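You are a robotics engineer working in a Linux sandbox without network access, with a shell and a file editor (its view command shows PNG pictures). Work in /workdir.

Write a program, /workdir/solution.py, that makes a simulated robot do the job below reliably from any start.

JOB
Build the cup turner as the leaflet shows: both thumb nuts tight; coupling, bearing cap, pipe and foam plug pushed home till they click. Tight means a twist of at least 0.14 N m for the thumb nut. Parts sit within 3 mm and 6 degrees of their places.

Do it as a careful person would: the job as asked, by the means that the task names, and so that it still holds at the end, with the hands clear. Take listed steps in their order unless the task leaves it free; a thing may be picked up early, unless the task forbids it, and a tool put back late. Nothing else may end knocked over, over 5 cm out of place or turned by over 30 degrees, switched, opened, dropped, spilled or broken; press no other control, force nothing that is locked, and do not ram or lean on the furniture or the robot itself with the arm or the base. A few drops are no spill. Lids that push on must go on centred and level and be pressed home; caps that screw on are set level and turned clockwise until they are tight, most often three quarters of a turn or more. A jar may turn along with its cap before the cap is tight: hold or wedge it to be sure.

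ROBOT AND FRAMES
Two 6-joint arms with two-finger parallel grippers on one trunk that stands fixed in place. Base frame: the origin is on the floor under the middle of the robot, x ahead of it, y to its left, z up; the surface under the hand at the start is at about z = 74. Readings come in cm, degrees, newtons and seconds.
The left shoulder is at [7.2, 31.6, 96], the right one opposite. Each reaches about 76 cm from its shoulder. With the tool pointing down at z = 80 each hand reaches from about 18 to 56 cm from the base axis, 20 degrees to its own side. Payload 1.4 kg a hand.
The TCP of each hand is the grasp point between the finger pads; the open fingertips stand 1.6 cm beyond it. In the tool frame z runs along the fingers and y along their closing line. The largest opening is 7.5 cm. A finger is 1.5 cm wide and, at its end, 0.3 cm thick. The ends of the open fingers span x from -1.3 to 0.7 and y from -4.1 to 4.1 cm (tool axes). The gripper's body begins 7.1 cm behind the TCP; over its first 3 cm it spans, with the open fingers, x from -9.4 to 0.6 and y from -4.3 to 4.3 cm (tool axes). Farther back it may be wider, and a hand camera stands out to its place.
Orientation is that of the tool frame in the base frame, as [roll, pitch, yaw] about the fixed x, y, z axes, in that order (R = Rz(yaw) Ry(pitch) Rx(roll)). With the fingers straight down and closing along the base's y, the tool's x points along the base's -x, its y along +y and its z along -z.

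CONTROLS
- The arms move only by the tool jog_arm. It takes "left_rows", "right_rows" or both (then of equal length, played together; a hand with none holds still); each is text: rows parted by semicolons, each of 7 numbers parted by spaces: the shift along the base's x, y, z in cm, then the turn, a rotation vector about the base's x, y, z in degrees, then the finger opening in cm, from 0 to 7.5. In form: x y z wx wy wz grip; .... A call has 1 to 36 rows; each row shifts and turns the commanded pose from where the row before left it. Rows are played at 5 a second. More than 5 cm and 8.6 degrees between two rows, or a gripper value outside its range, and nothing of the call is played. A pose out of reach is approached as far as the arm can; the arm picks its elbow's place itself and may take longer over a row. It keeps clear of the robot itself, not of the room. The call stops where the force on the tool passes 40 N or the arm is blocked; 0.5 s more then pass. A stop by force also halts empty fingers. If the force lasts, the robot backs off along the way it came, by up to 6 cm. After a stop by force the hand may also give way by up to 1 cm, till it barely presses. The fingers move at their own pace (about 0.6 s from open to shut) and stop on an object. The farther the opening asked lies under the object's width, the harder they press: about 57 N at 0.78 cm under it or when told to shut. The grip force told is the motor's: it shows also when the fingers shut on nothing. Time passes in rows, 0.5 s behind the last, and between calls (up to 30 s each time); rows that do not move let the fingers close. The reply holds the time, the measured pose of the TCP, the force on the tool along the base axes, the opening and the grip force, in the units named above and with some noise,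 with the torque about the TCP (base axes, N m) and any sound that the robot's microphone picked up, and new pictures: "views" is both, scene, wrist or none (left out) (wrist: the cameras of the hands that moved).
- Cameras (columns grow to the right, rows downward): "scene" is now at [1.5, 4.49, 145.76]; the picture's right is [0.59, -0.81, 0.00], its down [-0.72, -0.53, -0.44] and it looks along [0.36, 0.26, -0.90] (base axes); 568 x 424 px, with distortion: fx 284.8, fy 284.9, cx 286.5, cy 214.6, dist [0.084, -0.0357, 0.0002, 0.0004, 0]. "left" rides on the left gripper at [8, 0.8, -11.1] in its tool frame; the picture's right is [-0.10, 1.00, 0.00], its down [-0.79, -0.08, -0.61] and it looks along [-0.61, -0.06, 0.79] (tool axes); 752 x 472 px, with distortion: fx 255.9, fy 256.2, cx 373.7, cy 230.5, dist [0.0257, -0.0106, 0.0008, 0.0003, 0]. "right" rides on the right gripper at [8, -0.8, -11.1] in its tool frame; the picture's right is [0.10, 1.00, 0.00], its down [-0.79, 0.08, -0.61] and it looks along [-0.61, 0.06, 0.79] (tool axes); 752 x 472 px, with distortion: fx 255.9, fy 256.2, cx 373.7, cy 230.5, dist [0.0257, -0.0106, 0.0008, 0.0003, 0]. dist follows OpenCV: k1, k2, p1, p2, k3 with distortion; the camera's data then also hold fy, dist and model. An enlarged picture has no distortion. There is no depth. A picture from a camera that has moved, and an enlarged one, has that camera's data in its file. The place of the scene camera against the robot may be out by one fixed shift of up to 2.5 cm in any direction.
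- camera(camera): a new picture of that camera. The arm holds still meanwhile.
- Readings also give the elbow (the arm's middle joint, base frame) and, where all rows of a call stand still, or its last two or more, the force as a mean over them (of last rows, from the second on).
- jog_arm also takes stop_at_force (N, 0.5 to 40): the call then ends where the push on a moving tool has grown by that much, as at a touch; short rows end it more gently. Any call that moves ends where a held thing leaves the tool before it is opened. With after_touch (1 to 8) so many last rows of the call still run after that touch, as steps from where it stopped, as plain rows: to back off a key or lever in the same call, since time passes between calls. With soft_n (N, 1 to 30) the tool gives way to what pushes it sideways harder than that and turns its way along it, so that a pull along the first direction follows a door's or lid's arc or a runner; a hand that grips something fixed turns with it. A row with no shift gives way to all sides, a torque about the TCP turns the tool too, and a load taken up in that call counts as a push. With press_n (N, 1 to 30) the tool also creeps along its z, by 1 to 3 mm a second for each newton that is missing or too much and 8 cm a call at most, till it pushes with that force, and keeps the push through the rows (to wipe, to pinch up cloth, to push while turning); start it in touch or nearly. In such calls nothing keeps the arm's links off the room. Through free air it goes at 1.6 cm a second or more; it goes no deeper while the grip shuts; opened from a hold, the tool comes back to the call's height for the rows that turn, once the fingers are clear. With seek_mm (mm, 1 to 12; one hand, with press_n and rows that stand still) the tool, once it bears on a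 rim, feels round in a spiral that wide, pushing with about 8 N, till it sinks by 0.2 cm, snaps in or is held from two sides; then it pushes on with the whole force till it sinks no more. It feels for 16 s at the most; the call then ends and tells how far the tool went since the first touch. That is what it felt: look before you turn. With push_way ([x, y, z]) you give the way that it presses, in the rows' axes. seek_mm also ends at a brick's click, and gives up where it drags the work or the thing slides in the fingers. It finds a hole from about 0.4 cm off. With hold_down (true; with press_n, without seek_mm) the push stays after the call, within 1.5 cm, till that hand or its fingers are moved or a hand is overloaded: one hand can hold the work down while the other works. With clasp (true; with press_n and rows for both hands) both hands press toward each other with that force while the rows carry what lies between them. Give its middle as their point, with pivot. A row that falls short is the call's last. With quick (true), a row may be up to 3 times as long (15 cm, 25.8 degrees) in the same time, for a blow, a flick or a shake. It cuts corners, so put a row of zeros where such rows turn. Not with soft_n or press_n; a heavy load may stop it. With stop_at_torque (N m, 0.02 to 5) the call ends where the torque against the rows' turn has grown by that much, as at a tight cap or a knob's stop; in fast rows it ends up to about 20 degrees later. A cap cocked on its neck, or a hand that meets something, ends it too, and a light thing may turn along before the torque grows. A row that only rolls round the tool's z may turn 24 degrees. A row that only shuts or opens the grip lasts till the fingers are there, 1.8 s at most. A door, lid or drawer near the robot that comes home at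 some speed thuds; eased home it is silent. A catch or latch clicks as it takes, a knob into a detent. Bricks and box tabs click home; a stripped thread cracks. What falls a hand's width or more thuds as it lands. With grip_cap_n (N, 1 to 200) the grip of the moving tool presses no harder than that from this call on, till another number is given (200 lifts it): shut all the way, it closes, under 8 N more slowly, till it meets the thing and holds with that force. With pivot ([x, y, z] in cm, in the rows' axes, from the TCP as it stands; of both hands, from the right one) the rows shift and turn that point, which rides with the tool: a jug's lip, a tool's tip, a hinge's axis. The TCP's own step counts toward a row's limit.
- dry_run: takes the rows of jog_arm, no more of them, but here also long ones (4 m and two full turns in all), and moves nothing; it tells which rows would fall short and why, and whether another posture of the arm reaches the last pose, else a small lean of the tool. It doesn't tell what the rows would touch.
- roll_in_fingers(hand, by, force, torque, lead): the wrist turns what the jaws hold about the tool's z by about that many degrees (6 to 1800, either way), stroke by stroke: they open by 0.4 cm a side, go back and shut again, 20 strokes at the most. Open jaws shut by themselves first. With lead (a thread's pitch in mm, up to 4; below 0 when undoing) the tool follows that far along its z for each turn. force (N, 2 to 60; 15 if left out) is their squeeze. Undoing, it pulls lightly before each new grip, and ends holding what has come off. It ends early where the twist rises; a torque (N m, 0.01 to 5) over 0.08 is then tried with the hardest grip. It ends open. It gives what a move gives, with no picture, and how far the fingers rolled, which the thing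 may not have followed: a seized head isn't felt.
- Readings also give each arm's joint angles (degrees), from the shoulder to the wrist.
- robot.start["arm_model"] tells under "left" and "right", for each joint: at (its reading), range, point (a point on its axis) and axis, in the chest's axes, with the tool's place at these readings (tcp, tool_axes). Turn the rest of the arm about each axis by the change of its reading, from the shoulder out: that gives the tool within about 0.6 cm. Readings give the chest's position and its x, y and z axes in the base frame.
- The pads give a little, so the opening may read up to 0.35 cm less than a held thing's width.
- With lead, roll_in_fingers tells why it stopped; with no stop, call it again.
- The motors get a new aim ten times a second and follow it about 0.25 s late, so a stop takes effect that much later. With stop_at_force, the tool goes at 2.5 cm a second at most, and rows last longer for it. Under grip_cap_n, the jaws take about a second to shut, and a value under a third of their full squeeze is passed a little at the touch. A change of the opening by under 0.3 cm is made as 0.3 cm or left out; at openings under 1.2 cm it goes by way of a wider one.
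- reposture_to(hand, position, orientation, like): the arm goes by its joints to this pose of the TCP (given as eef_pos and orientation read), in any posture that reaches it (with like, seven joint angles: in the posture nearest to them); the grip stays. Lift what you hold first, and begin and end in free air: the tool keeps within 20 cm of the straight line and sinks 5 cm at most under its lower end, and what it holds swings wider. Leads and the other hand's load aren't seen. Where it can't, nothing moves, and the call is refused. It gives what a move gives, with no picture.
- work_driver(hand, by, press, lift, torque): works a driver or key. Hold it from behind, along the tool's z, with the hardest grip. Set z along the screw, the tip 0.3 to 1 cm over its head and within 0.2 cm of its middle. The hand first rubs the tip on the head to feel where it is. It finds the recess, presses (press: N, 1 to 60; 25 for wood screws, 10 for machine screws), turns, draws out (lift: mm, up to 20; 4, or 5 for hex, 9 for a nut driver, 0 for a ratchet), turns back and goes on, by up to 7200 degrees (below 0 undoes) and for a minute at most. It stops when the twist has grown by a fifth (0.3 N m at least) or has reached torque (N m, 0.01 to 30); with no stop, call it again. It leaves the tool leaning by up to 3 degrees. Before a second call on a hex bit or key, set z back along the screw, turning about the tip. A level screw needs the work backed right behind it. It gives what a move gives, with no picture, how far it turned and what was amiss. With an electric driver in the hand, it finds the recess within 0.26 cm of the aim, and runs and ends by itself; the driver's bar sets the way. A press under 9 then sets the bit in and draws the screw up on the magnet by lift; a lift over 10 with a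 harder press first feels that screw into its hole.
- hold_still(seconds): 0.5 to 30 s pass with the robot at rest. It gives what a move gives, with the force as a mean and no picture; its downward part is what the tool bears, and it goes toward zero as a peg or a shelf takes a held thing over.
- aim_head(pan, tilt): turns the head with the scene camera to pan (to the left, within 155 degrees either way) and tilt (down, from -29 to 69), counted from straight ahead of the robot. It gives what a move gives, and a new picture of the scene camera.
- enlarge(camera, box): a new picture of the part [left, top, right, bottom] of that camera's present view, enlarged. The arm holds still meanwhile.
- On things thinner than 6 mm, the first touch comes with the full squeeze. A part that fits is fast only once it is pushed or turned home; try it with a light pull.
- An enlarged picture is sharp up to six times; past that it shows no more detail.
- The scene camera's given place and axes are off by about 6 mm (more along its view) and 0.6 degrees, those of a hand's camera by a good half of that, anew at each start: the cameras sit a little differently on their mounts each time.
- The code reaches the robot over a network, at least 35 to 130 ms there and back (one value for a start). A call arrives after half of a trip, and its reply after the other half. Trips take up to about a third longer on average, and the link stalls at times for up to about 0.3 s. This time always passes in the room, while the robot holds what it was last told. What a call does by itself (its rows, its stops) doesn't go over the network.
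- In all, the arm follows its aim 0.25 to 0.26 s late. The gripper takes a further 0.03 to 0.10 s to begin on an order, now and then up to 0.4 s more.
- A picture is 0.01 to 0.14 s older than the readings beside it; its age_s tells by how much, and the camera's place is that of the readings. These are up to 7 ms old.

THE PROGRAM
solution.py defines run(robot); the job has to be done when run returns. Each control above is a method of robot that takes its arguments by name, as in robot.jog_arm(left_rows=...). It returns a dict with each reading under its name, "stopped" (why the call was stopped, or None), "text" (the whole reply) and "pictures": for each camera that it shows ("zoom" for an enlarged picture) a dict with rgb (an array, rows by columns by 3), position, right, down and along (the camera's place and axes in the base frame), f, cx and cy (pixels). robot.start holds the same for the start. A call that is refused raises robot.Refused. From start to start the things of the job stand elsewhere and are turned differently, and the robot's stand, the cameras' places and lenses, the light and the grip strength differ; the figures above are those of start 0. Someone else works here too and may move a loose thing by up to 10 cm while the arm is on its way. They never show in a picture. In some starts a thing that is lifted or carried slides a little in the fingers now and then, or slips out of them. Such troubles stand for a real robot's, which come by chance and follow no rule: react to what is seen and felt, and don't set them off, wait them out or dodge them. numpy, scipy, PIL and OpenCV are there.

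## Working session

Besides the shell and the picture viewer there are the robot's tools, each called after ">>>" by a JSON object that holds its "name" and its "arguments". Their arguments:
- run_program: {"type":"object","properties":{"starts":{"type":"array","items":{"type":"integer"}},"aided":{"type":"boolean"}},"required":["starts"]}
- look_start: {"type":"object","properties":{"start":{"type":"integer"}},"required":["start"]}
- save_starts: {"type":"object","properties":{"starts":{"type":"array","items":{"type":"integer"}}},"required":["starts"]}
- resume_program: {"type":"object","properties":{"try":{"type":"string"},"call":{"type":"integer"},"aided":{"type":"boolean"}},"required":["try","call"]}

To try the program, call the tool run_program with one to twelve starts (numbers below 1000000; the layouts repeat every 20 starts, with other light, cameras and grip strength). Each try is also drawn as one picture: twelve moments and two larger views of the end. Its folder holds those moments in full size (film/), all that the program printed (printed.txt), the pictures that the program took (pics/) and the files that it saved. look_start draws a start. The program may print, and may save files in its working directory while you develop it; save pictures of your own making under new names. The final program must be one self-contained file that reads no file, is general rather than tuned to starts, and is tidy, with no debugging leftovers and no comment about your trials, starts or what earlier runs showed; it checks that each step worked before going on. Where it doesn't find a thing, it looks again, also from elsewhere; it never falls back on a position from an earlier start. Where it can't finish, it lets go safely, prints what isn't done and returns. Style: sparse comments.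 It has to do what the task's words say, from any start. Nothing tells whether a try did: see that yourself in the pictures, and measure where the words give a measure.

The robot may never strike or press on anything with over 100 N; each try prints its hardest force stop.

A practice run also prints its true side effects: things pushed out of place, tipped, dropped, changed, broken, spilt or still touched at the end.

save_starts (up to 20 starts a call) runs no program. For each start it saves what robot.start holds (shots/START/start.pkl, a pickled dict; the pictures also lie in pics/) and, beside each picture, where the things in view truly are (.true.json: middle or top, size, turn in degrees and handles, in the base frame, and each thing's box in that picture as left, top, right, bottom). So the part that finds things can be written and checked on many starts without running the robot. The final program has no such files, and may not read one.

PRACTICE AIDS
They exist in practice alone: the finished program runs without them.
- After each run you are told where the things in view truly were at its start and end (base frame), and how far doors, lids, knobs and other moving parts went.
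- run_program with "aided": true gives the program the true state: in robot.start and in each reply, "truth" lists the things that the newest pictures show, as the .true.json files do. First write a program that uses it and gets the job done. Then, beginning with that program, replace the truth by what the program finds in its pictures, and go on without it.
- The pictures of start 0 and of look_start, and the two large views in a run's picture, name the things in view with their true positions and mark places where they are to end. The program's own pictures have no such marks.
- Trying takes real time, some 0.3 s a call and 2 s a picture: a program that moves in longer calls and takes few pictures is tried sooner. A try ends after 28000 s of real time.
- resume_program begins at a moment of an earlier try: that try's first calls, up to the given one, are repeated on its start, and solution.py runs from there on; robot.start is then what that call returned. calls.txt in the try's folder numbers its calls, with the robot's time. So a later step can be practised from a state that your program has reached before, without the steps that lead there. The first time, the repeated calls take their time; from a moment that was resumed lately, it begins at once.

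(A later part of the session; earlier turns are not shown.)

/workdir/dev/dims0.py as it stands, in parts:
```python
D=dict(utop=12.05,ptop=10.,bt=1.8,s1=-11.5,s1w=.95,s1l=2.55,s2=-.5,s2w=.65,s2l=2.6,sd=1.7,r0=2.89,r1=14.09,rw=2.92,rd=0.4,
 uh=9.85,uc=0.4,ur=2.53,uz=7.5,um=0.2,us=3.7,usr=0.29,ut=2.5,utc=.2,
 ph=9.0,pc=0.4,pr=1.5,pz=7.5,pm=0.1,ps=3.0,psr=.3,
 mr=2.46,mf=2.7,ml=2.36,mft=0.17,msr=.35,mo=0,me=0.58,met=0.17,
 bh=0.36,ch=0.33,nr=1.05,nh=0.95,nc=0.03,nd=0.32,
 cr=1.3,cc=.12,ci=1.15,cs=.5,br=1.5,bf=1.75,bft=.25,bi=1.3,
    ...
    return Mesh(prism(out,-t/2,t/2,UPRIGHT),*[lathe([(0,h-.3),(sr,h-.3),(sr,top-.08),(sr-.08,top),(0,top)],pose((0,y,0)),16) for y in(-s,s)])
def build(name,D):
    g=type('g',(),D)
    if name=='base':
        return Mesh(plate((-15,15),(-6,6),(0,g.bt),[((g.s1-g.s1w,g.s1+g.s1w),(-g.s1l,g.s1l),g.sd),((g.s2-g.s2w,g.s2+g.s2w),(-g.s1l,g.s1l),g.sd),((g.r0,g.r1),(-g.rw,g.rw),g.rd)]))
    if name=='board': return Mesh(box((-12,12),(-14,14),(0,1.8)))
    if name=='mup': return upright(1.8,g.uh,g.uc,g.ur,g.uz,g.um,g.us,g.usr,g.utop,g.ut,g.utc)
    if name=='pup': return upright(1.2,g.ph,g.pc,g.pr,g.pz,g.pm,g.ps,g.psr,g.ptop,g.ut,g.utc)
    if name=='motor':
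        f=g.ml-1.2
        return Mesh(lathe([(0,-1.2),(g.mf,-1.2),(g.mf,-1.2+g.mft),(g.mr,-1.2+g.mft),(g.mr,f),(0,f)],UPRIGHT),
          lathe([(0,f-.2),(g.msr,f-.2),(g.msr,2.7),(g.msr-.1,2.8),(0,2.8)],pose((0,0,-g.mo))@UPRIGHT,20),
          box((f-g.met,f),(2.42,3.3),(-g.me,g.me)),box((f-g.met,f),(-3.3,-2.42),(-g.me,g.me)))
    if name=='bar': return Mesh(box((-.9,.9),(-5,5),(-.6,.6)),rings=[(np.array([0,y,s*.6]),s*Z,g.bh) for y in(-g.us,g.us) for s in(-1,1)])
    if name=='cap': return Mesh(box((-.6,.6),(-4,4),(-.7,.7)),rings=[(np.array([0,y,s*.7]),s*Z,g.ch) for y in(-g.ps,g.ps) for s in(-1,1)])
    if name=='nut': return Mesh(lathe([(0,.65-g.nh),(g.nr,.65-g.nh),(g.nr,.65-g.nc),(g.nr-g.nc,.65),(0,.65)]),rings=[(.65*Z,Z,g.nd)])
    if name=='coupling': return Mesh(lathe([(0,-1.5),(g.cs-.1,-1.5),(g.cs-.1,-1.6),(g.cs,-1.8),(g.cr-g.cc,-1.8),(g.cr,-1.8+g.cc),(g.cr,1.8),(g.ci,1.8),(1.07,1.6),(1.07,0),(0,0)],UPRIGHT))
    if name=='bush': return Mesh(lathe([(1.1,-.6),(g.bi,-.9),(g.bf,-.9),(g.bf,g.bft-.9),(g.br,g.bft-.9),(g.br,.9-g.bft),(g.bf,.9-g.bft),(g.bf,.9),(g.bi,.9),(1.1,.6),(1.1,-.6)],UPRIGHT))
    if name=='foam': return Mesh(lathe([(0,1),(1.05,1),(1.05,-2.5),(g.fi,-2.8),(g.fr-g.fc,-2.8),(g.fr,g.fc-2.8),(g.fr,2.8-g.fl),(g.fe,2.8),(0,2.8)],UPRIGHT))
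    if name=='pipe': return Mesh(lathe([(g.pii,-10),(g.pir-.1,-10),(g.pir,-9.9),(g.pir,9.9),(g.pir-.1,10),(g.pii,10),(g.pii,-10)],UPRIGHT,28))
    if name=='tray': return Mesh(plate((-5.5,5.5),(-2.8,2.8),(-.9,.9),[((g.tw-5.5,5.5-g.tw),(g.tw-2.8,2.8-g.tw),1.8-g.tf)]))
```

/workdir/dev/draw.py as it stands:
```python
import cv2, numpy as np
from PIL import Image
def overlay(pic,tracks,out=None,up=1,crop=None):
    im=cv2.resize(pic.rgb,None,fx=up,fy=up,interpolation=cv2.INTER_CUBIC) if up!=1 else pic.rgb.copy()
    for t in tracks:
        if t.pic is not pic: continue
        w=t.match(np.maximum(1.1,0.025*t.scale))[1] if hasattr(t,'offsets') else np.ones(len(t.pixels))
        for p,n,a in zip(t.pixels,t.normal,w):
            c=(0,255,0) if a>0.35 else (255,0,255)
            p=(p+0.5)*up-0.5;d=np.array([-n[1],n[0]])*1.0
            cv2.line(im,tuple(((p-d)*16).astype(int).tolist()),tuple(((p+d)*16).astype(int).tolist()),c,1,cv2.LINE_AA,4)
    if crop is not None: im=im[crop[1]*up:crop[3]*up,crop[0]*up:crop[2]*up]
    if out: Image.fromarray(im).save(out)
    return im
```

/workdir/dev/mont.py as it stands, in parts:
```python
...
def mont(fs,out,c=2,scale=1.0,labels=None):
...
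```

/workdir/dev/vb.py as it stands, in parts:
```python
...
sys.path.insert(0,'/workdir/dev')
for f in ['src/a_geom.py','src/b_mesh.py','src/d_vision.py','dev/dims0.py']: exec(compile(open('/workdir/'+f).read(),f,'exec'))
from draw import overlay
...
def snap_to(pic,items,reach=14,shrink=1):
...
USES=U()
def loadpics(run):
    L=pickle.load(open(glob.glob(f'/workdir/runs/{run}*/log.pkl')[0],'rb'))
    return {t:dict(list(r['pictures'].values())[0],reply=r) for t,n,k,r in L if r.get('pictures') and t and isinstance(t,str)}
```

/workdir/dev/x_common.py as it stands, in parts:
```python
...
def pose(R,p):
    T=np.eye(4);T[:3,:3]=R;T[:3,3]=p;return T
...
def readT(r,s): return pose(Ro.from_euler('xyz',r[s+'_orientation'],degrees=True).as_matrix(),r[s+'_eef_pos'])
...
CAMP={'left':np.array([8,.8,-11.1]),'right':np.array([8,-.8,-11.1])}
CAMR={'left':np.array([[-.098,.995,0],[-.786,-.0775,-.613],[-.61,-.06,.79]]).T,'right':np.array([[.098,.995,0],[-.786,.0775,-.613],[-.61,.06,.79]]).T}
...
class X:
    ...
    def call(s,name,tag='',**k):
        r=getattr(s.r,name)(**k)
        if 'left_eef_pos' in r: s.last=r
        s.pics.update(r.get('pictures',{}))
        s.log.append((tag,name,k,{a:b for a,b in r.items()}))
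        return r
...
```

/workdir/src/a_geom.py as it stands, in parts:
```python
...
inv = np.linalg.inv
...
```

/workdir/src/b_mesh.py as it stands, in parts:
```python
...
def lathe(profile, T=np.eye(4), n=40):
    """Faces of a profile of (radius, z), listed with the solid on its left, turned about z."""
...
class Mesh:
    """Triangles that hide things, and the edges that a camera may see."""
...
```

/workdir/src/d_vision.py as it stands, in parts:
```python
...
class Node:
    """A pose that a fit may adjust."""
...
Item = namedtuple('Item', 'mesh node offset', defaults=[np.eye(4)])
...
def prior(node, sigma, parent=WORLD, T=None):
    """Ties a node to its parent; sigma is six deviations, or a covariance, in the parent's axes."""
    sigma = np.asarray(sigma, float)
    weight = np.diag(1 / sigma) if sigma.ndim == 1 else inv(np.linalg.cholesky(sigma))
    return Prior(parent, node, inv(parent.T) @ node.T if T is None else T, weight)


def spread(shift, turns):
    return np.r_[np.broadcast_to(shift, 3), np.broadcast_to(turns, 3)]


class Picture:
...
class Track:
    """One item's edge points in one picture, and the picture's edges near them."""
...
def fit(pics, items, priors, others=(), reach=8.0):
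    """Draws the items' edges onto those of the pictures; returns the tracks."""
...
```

View /tmp/m1.png

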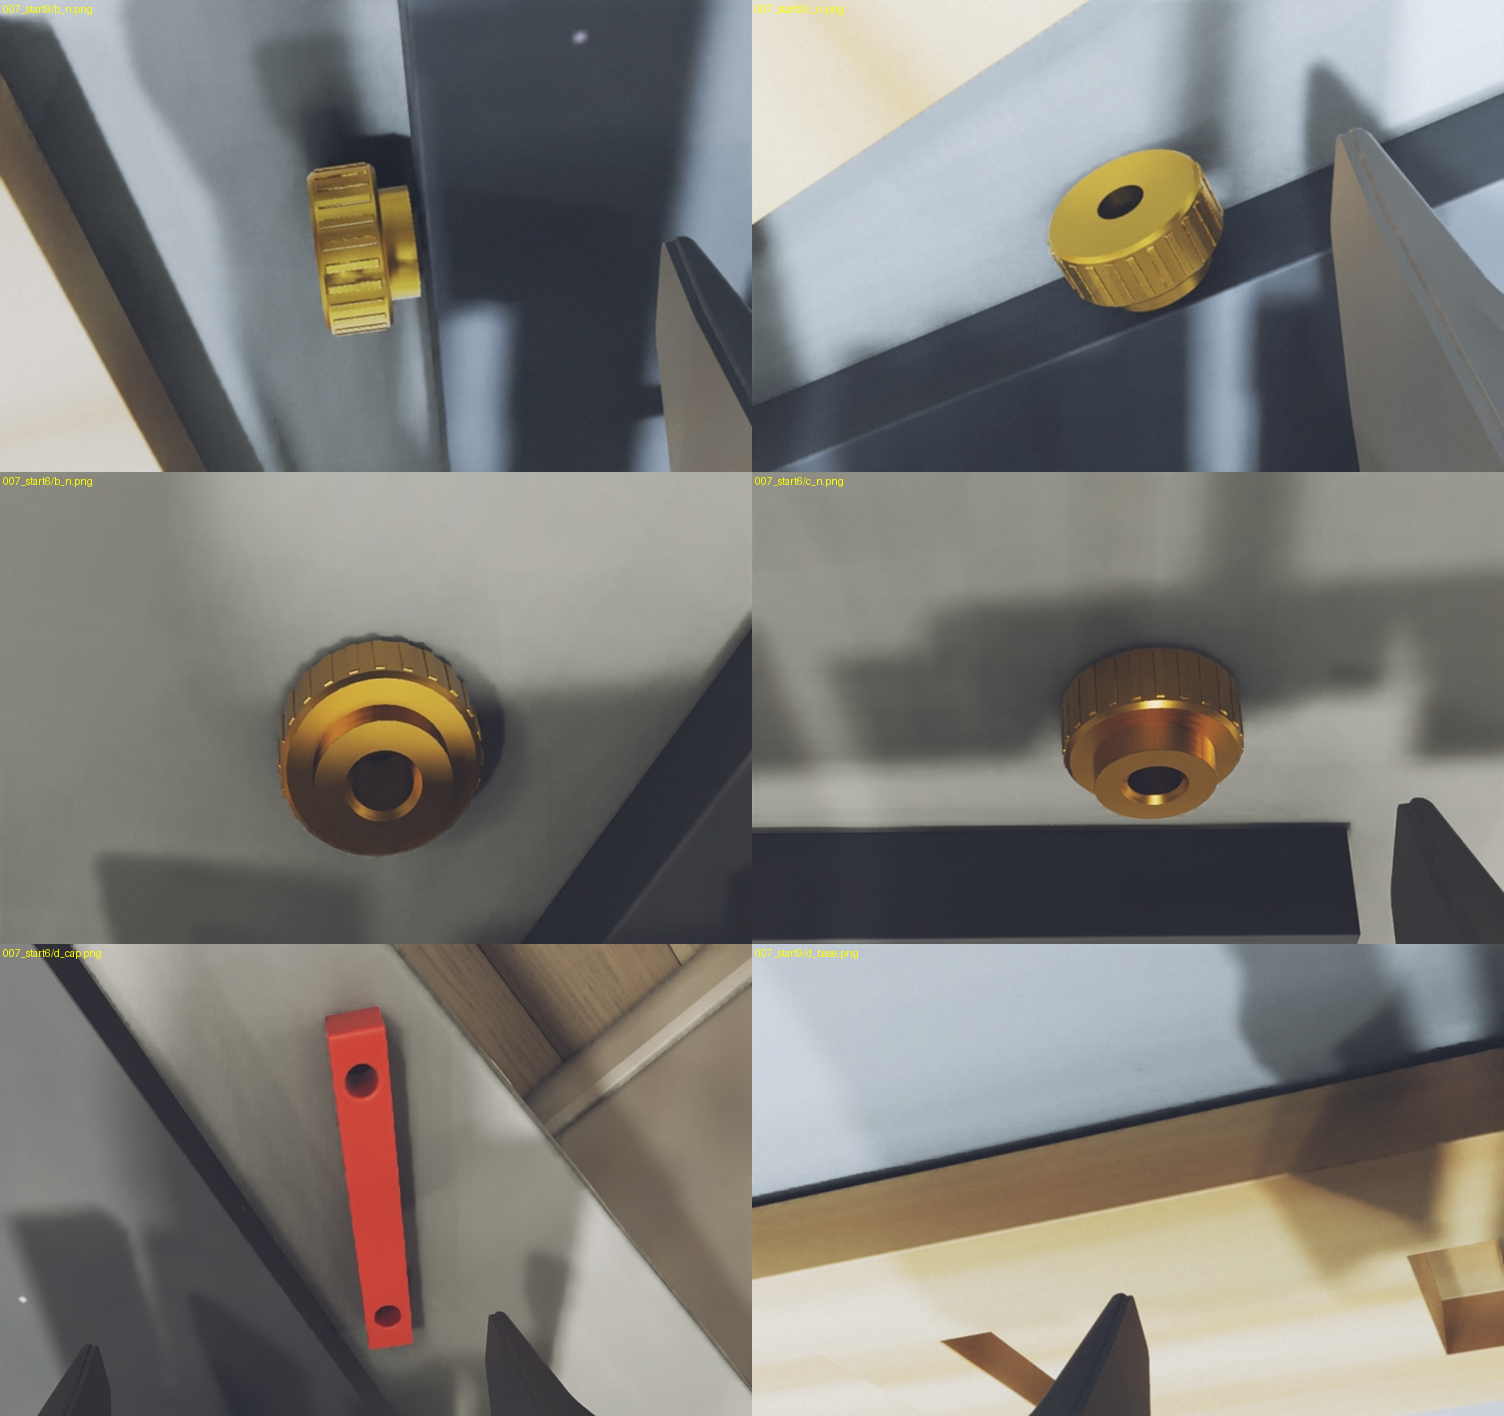

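View /tmp/m2.png

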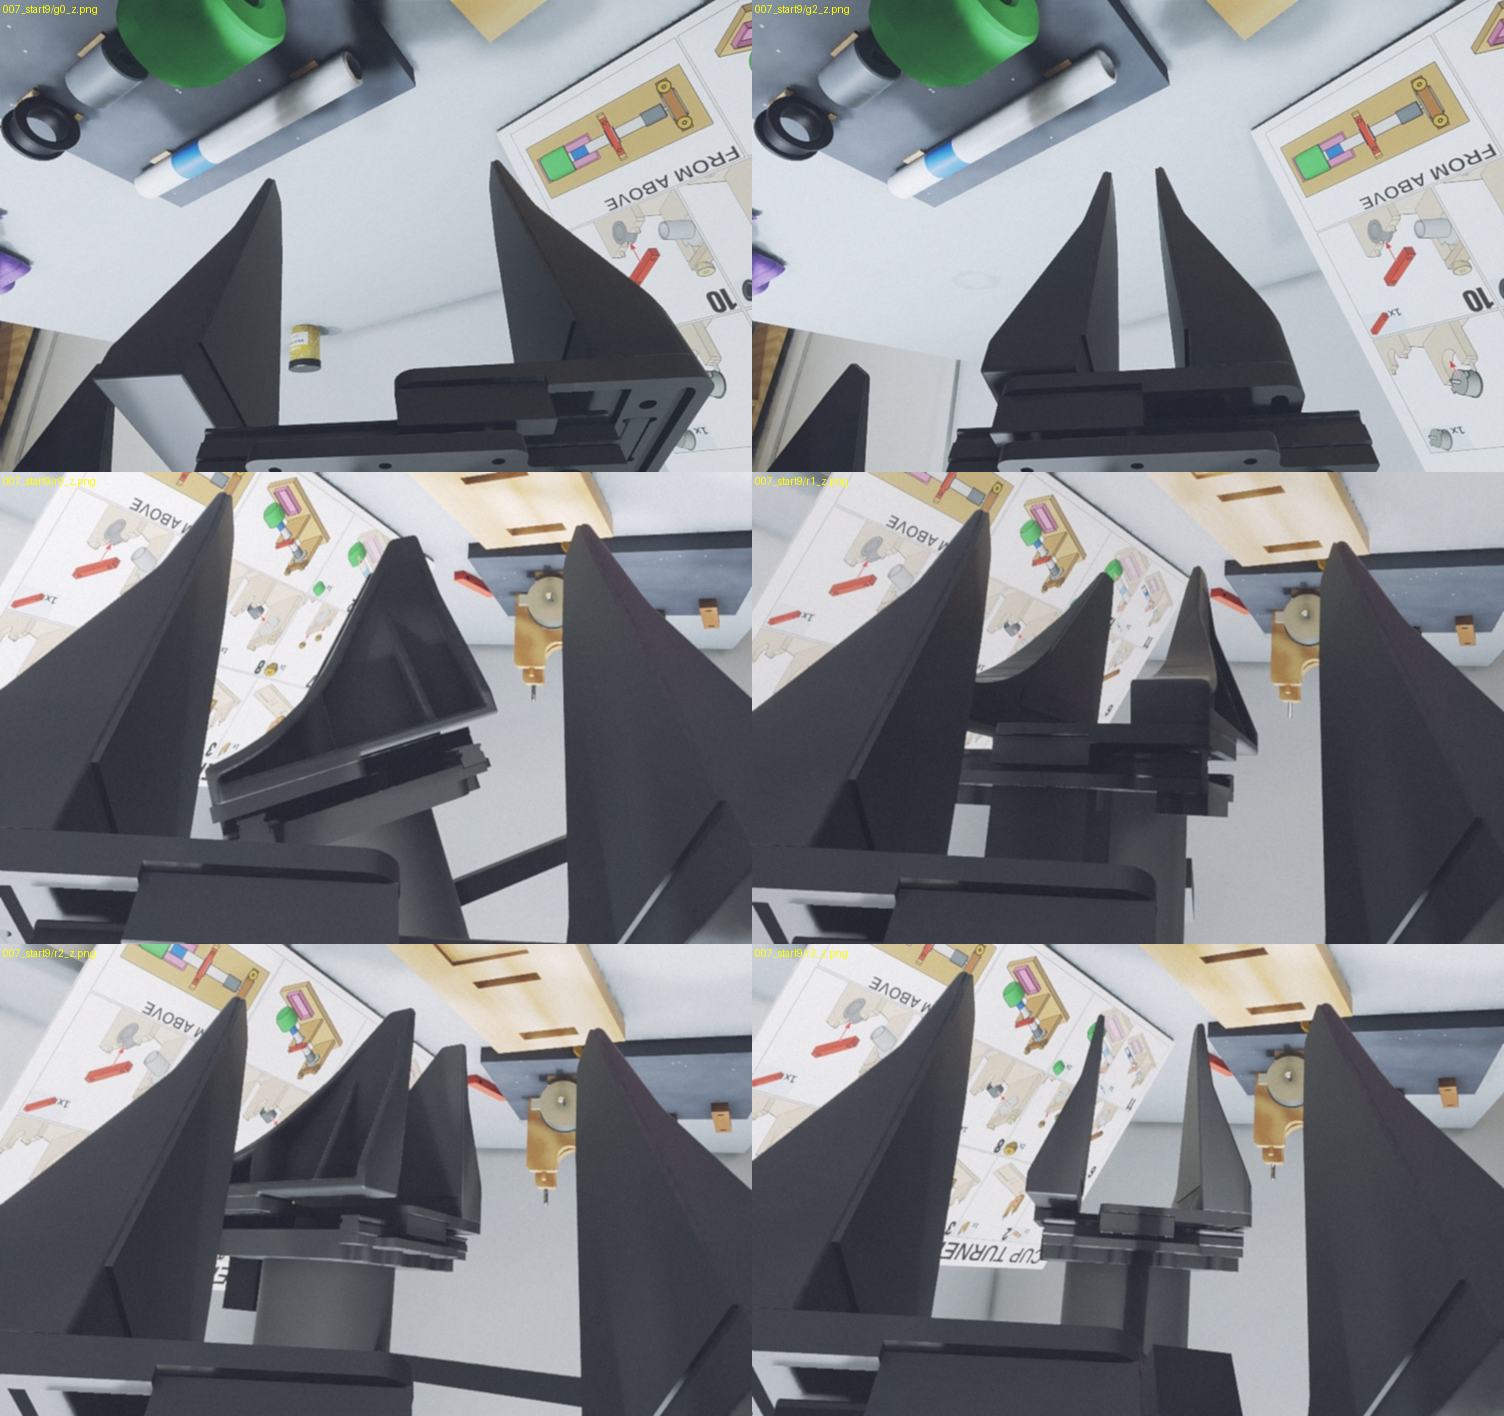

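```bash
cd /workdir; python3 - <<'E'
s=open('dev/dims0.py').read()
s=s.replace("def build(name,D):","""LV=[1.6,1.3,0,-1,-2.5,-4,-5.5,-6.7]
for i,v in enumerate([(.25,-.25,.25,.25),(.33,-.5,.3,.3),(.45,-1.0,.5,.45),(.55,-1.45,.65,.55),(.7,-2.2,1.15,.9),(.85,-3.4,1.7,1.3),(1,-5.4,2.2,1.8),(1.1,-9,2.5,2.3)]):
    for k,x in zip(('xf','xb','tf','tb'),v): D[k+str(i)]=x
def finger(D,s):
    rings=[np.array([(D['xb%d'%i],0,z),(D['xf%d'%i],0,z),(D['xf%d'%i]-0.0,D['tf%d'%i],z),(D['xb%d'%i],D['tb%d'%i],z)]) for i,z in enumerate(LV)][::-1]
    faces=[rings[0][::-1],rings[-1]]+[np.array([p[i-1],p[i],q[i],q[i-1]]) for p,q in zip(rings,rings[1:]) for i in range(4)]
    return Mesh([(f*(1,s,1))[::s] for f in faces])
def build(name,D):
    if name in('fa','fb'): return finger(D,1 if name=='fa' else -1)""")
s=s.replace("    if name=='nut': return Mesh(lathe([(0,.65-g.nh),(g.nr,.65-g.nh),(g.nr,.65-g.nc),(g.nr-g.nc,.65),(0,.65)]),rings=[(.65*Z,Z,g.nd)])","    if name=='nut': return Mesh(lathe([(0,-.65),(g.nu,-.65),(g.nu,.65-g.nh),(g.nr-g.nc,.65-g.nh),(g.nr,.65-g.nh+g.nc),(g.nr,.65-g.nc),(g.nr-g.nc,.65),(0,.65)]),rings=[(.65*Z,Z,g.nd),(-.65*Z,-Z,g.nd2)])")
s=s.replace("nh=0.95","nh=0.85,nu=.68,nd2=.38").replace("nc=0.03","nc=0.08").replace("(0,g.bt)","(.3,2.1)")
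open('dev/dims0.py','w').write(s)
E
cat > /tmp/t.py <<'E'
exec(open('dev/vb.py').read())
import x_common as xc
P=loadpics('007_start9')
FK=[k+str(i) for i in range(8) for k in('xf','xb','tf','tb')]
USES['fa']=USES['fb']=set(FK)
CT={s:pose(xc.CAMP[s],Rotation.from_matrix(xc.CAMR[s]).as_matrix()) for s in('left','right')}
named=[];pics=[];pri=[];own={}
tool=Node(np.eye(4));cam=Node(CT['left']);pri.append(prior(cam,spread(.15,.2)))
L=pickle.load(open('runs/007_start9/log.pkl','rb'))
W={};w=7.5
for t,n,k,r in L:
    w=r.get('left_gripper_width',w);W[t]=w
def addpic(tag,node,w):
    p=Picture(P[tag],node);p.tag=tag;p.w=w;pics.append(p)
    if not any(abs(o[1,3]-w/2)<1e-9 for _,_,o in named):
        named.extend([('fa',tool,pose((0,w/2,0))),('fb',tool,pose((0,-w/2,0)))])
    return p
for i in range(4): print(W['g%d'%i]);addpic('g%d_z'%i,cam,W['g%d'%i]+1e-4)
per=lambda p,it: abs(abs(it.offset[1,3])-p.w/2)<1e-9
its=[Item(build(n,D),tool,o) for n,_,o in named]
for i in range(4):
    r=[x for x in L[:[x[0] for x in L].index('r%d'%i)] if 'left_eef_pos' in x[3]][-1][3]
    p=addpic('r%d_z'%i,None,4.0);p.node.T=inv(xc.readT(r,'left'))@p.told
    its=[Item(build(n,D),tool,o) for n,_,o in named]
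    mine=[i for i in its if per(p,i)]
    print(snap_to(p,mine,40,3));pri.append(prior(p.node,spread(1,3)))
    fit([p],mine,[prior(p.node,spread(.5,2))],[],10)
pickle.dump((pics,pri,named),open('/tmp/st.pkl','wb'))
mont([overlay(p,[Track(p,i,[j for j in its if per(p,j)]) for i in its if per(p,i)]) for p in pics[0:4:2]+pics[4:]],'/tmp/m1.png',2)
E
python3 /tmp/t.py
```

```text
7.49
3.99
1.5
0.0
(np.float32(0.3058977), -4, array([  0, -48]), array([336.98, 245.77]))
(np.float32(0.19355454), 4, array([15,  3]), array([365.43, 250.17]))
(np.float32(0.2733943), 4, array([18,  6]), array([372.53, 247.68]))
(np.float32(0.40921497), -4, array([ 15, -42]), array([371.68, 224.91]))
```

View /tmp/m1.png

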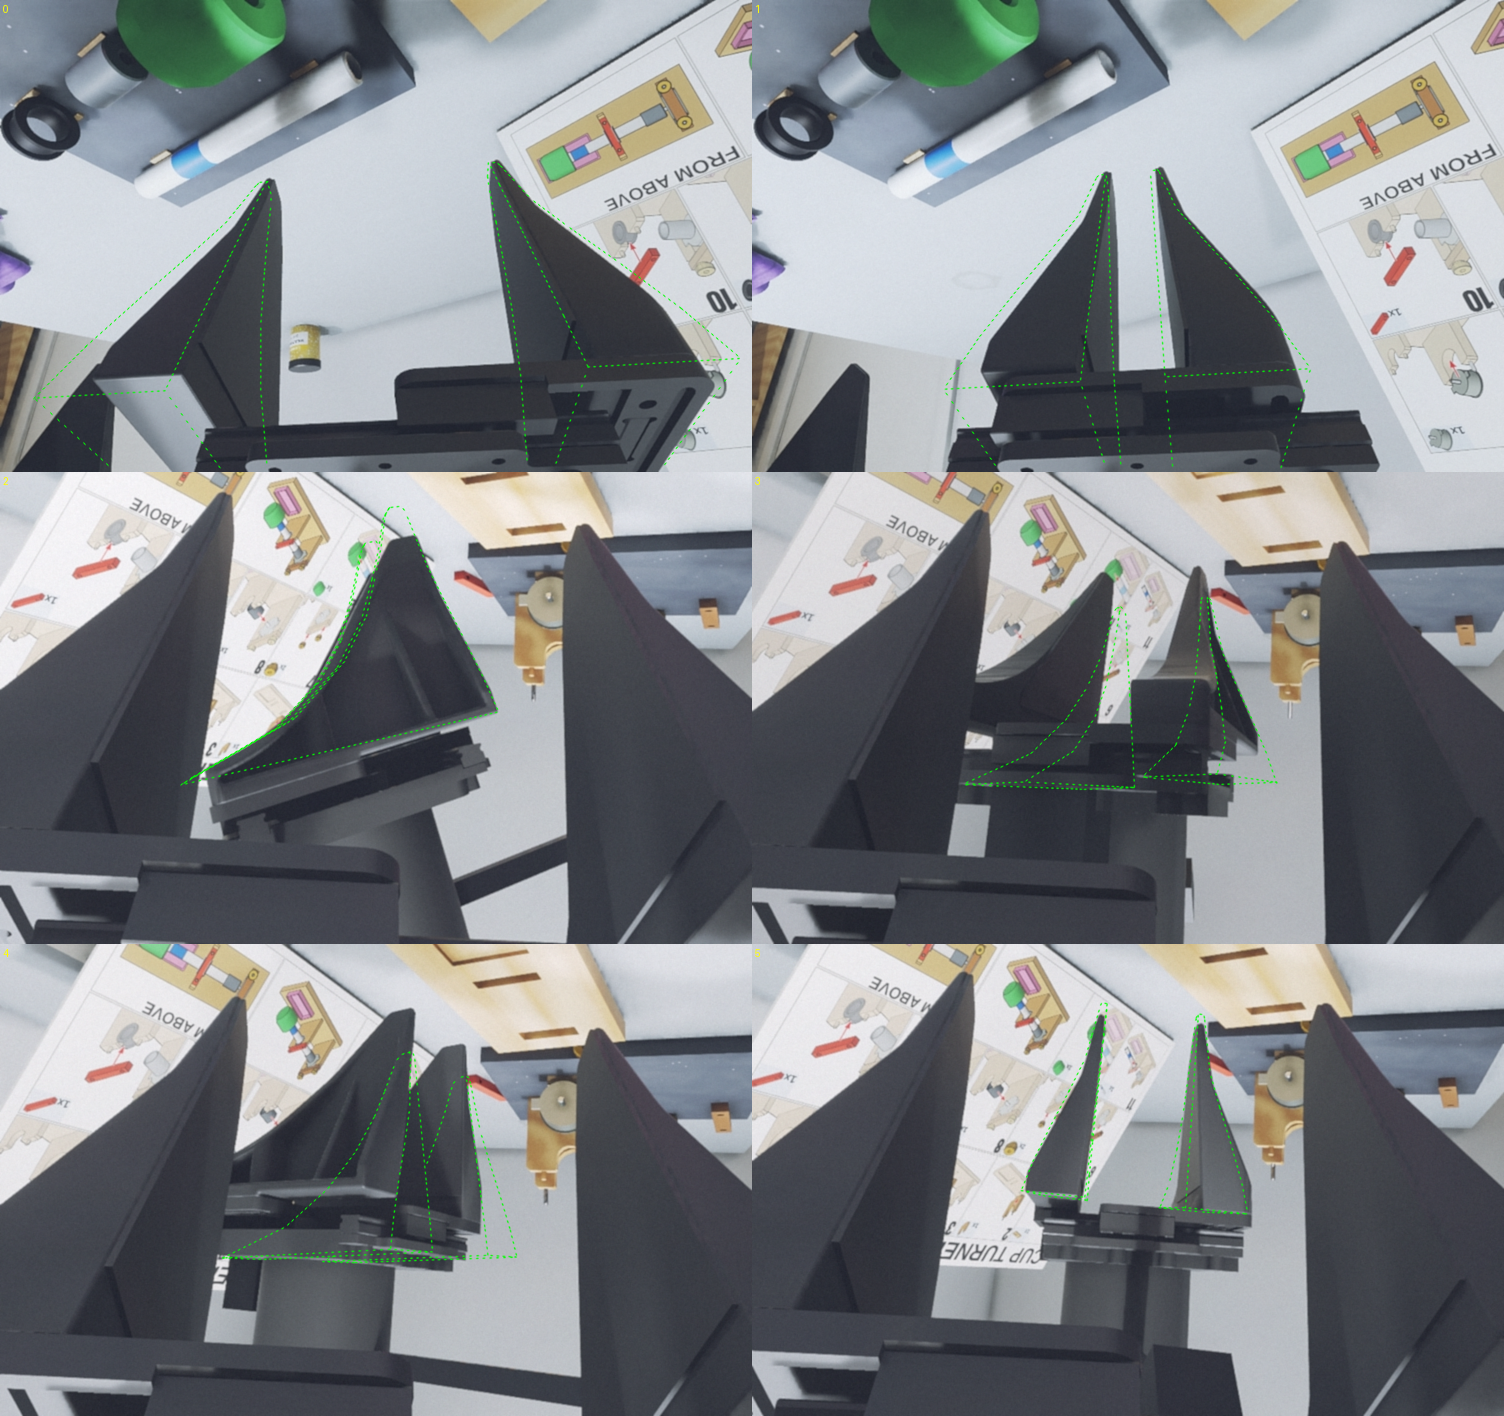

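```bash
cd /workdir && ls -la . src dev runs && wc -l src/* dev/*.py
```

```text
.:
total 40
drwxr-xr-x  8 agent agent 4096 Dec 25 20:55 .
drwxr-xr-x 22 root  root  4096 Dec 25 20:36 ..
drwxr-xr-x  2 agent agent 4096 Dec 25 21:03 dev
drwxr-xr-x  2 agent agent 4096 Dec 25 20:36 pics
drwxr-xr-x 10 agent agent 4096 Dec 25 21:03 runs
drwxr-xr-x 22 agent agent 4096 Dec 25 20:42 shots
-rw-r--r--  1 agent agent 6172 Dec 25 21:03 solution.py
drwxr-xr-x  2 agent agent 4096 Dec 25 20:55 src
drwxr-xr-x  3 agent agent 4096 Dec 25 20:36 start0

dev:
total 52
drwxr-xr-x 2 agent agent 4096 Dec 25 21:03 .
drwxr-xr-x 8 agent agent 4096 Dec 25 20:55 ..
-rw-r--r-- 1 agent agent 3791 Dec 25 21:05 dims0.py
-rw-r--r-- 1 agent agent  770 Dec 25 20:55 draw.py
-rw-r--r-- 1 agent agent 1399 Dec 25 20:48 e1.py
-rw-r--r-- 1 agent agent 1506 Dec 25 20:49 e2.py
-rw-r--r-- 1 agent agent 1172 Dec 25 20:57 e3.py
-rw-r--r-- 1 agent agent 1921 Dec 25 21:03 e4.py
-rw-r--r-- 1 agent agent  753 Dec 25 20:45 mont.py
-rw-r--r-- 1 agent agent 4371 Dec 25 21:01 vb.py
-rw-r--r-- 1 agent agent 4251 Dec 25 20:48 x_common.py

runs:
total 40
drwxr-xr-x 10 agent agent 4096 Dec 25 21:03 .
drwxr-xr-x  8 agent agent 4096 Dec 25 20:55 ..
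drwxr-xr-x  4 agent agent 4096 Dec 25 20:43 002_start0
drwxr-xr-x  4 agent agent 4096 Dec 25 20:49 003_start0
drwxr-xr-x  4 agent agent 4096 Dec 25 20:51 004_start1
drwxr-xr-x  4 agent agent 4096 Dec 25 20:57 005_start0
drwxr-xr-x  4 agent agent 4096 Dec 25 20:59 006_start0
drwxr-xr-x  4 agent agent 4096 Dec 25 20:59 006_start5
drwxr-xr-x  4 agent agent 4096 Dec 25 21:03 007_start6
drwxr-xr-x  4 agent agent 4096 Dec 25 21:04 007_start9

src:
total 32
drwxr-xr-x 2 agent agent  4096 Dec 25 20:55 .
drwxr-xr-x 8 agent agent  4096 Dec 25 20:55 ..
-rw-r--r-- 1 agent agent  1716 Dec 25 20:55 a_geom.py
-rw-r--r-- 1 agent agent  4892 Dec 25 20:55 b_mesh.py
-rw-r--r-- 1 agent agent 12009 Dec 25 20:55 d_vision.py
   81 src/a_geom.py
  111 src/b_mesh.py
  259 src/d_vision.py
   42 dev/dims0.py
   14 dev/draw.py
   26 dev/e1.py
   25 dev/e2.py
   30 dev/e3.py
   37 dev/e4.py
   15 dev/mont.py
   79 dev/vb.py
   81 dev/x_common.py
  800 total
```

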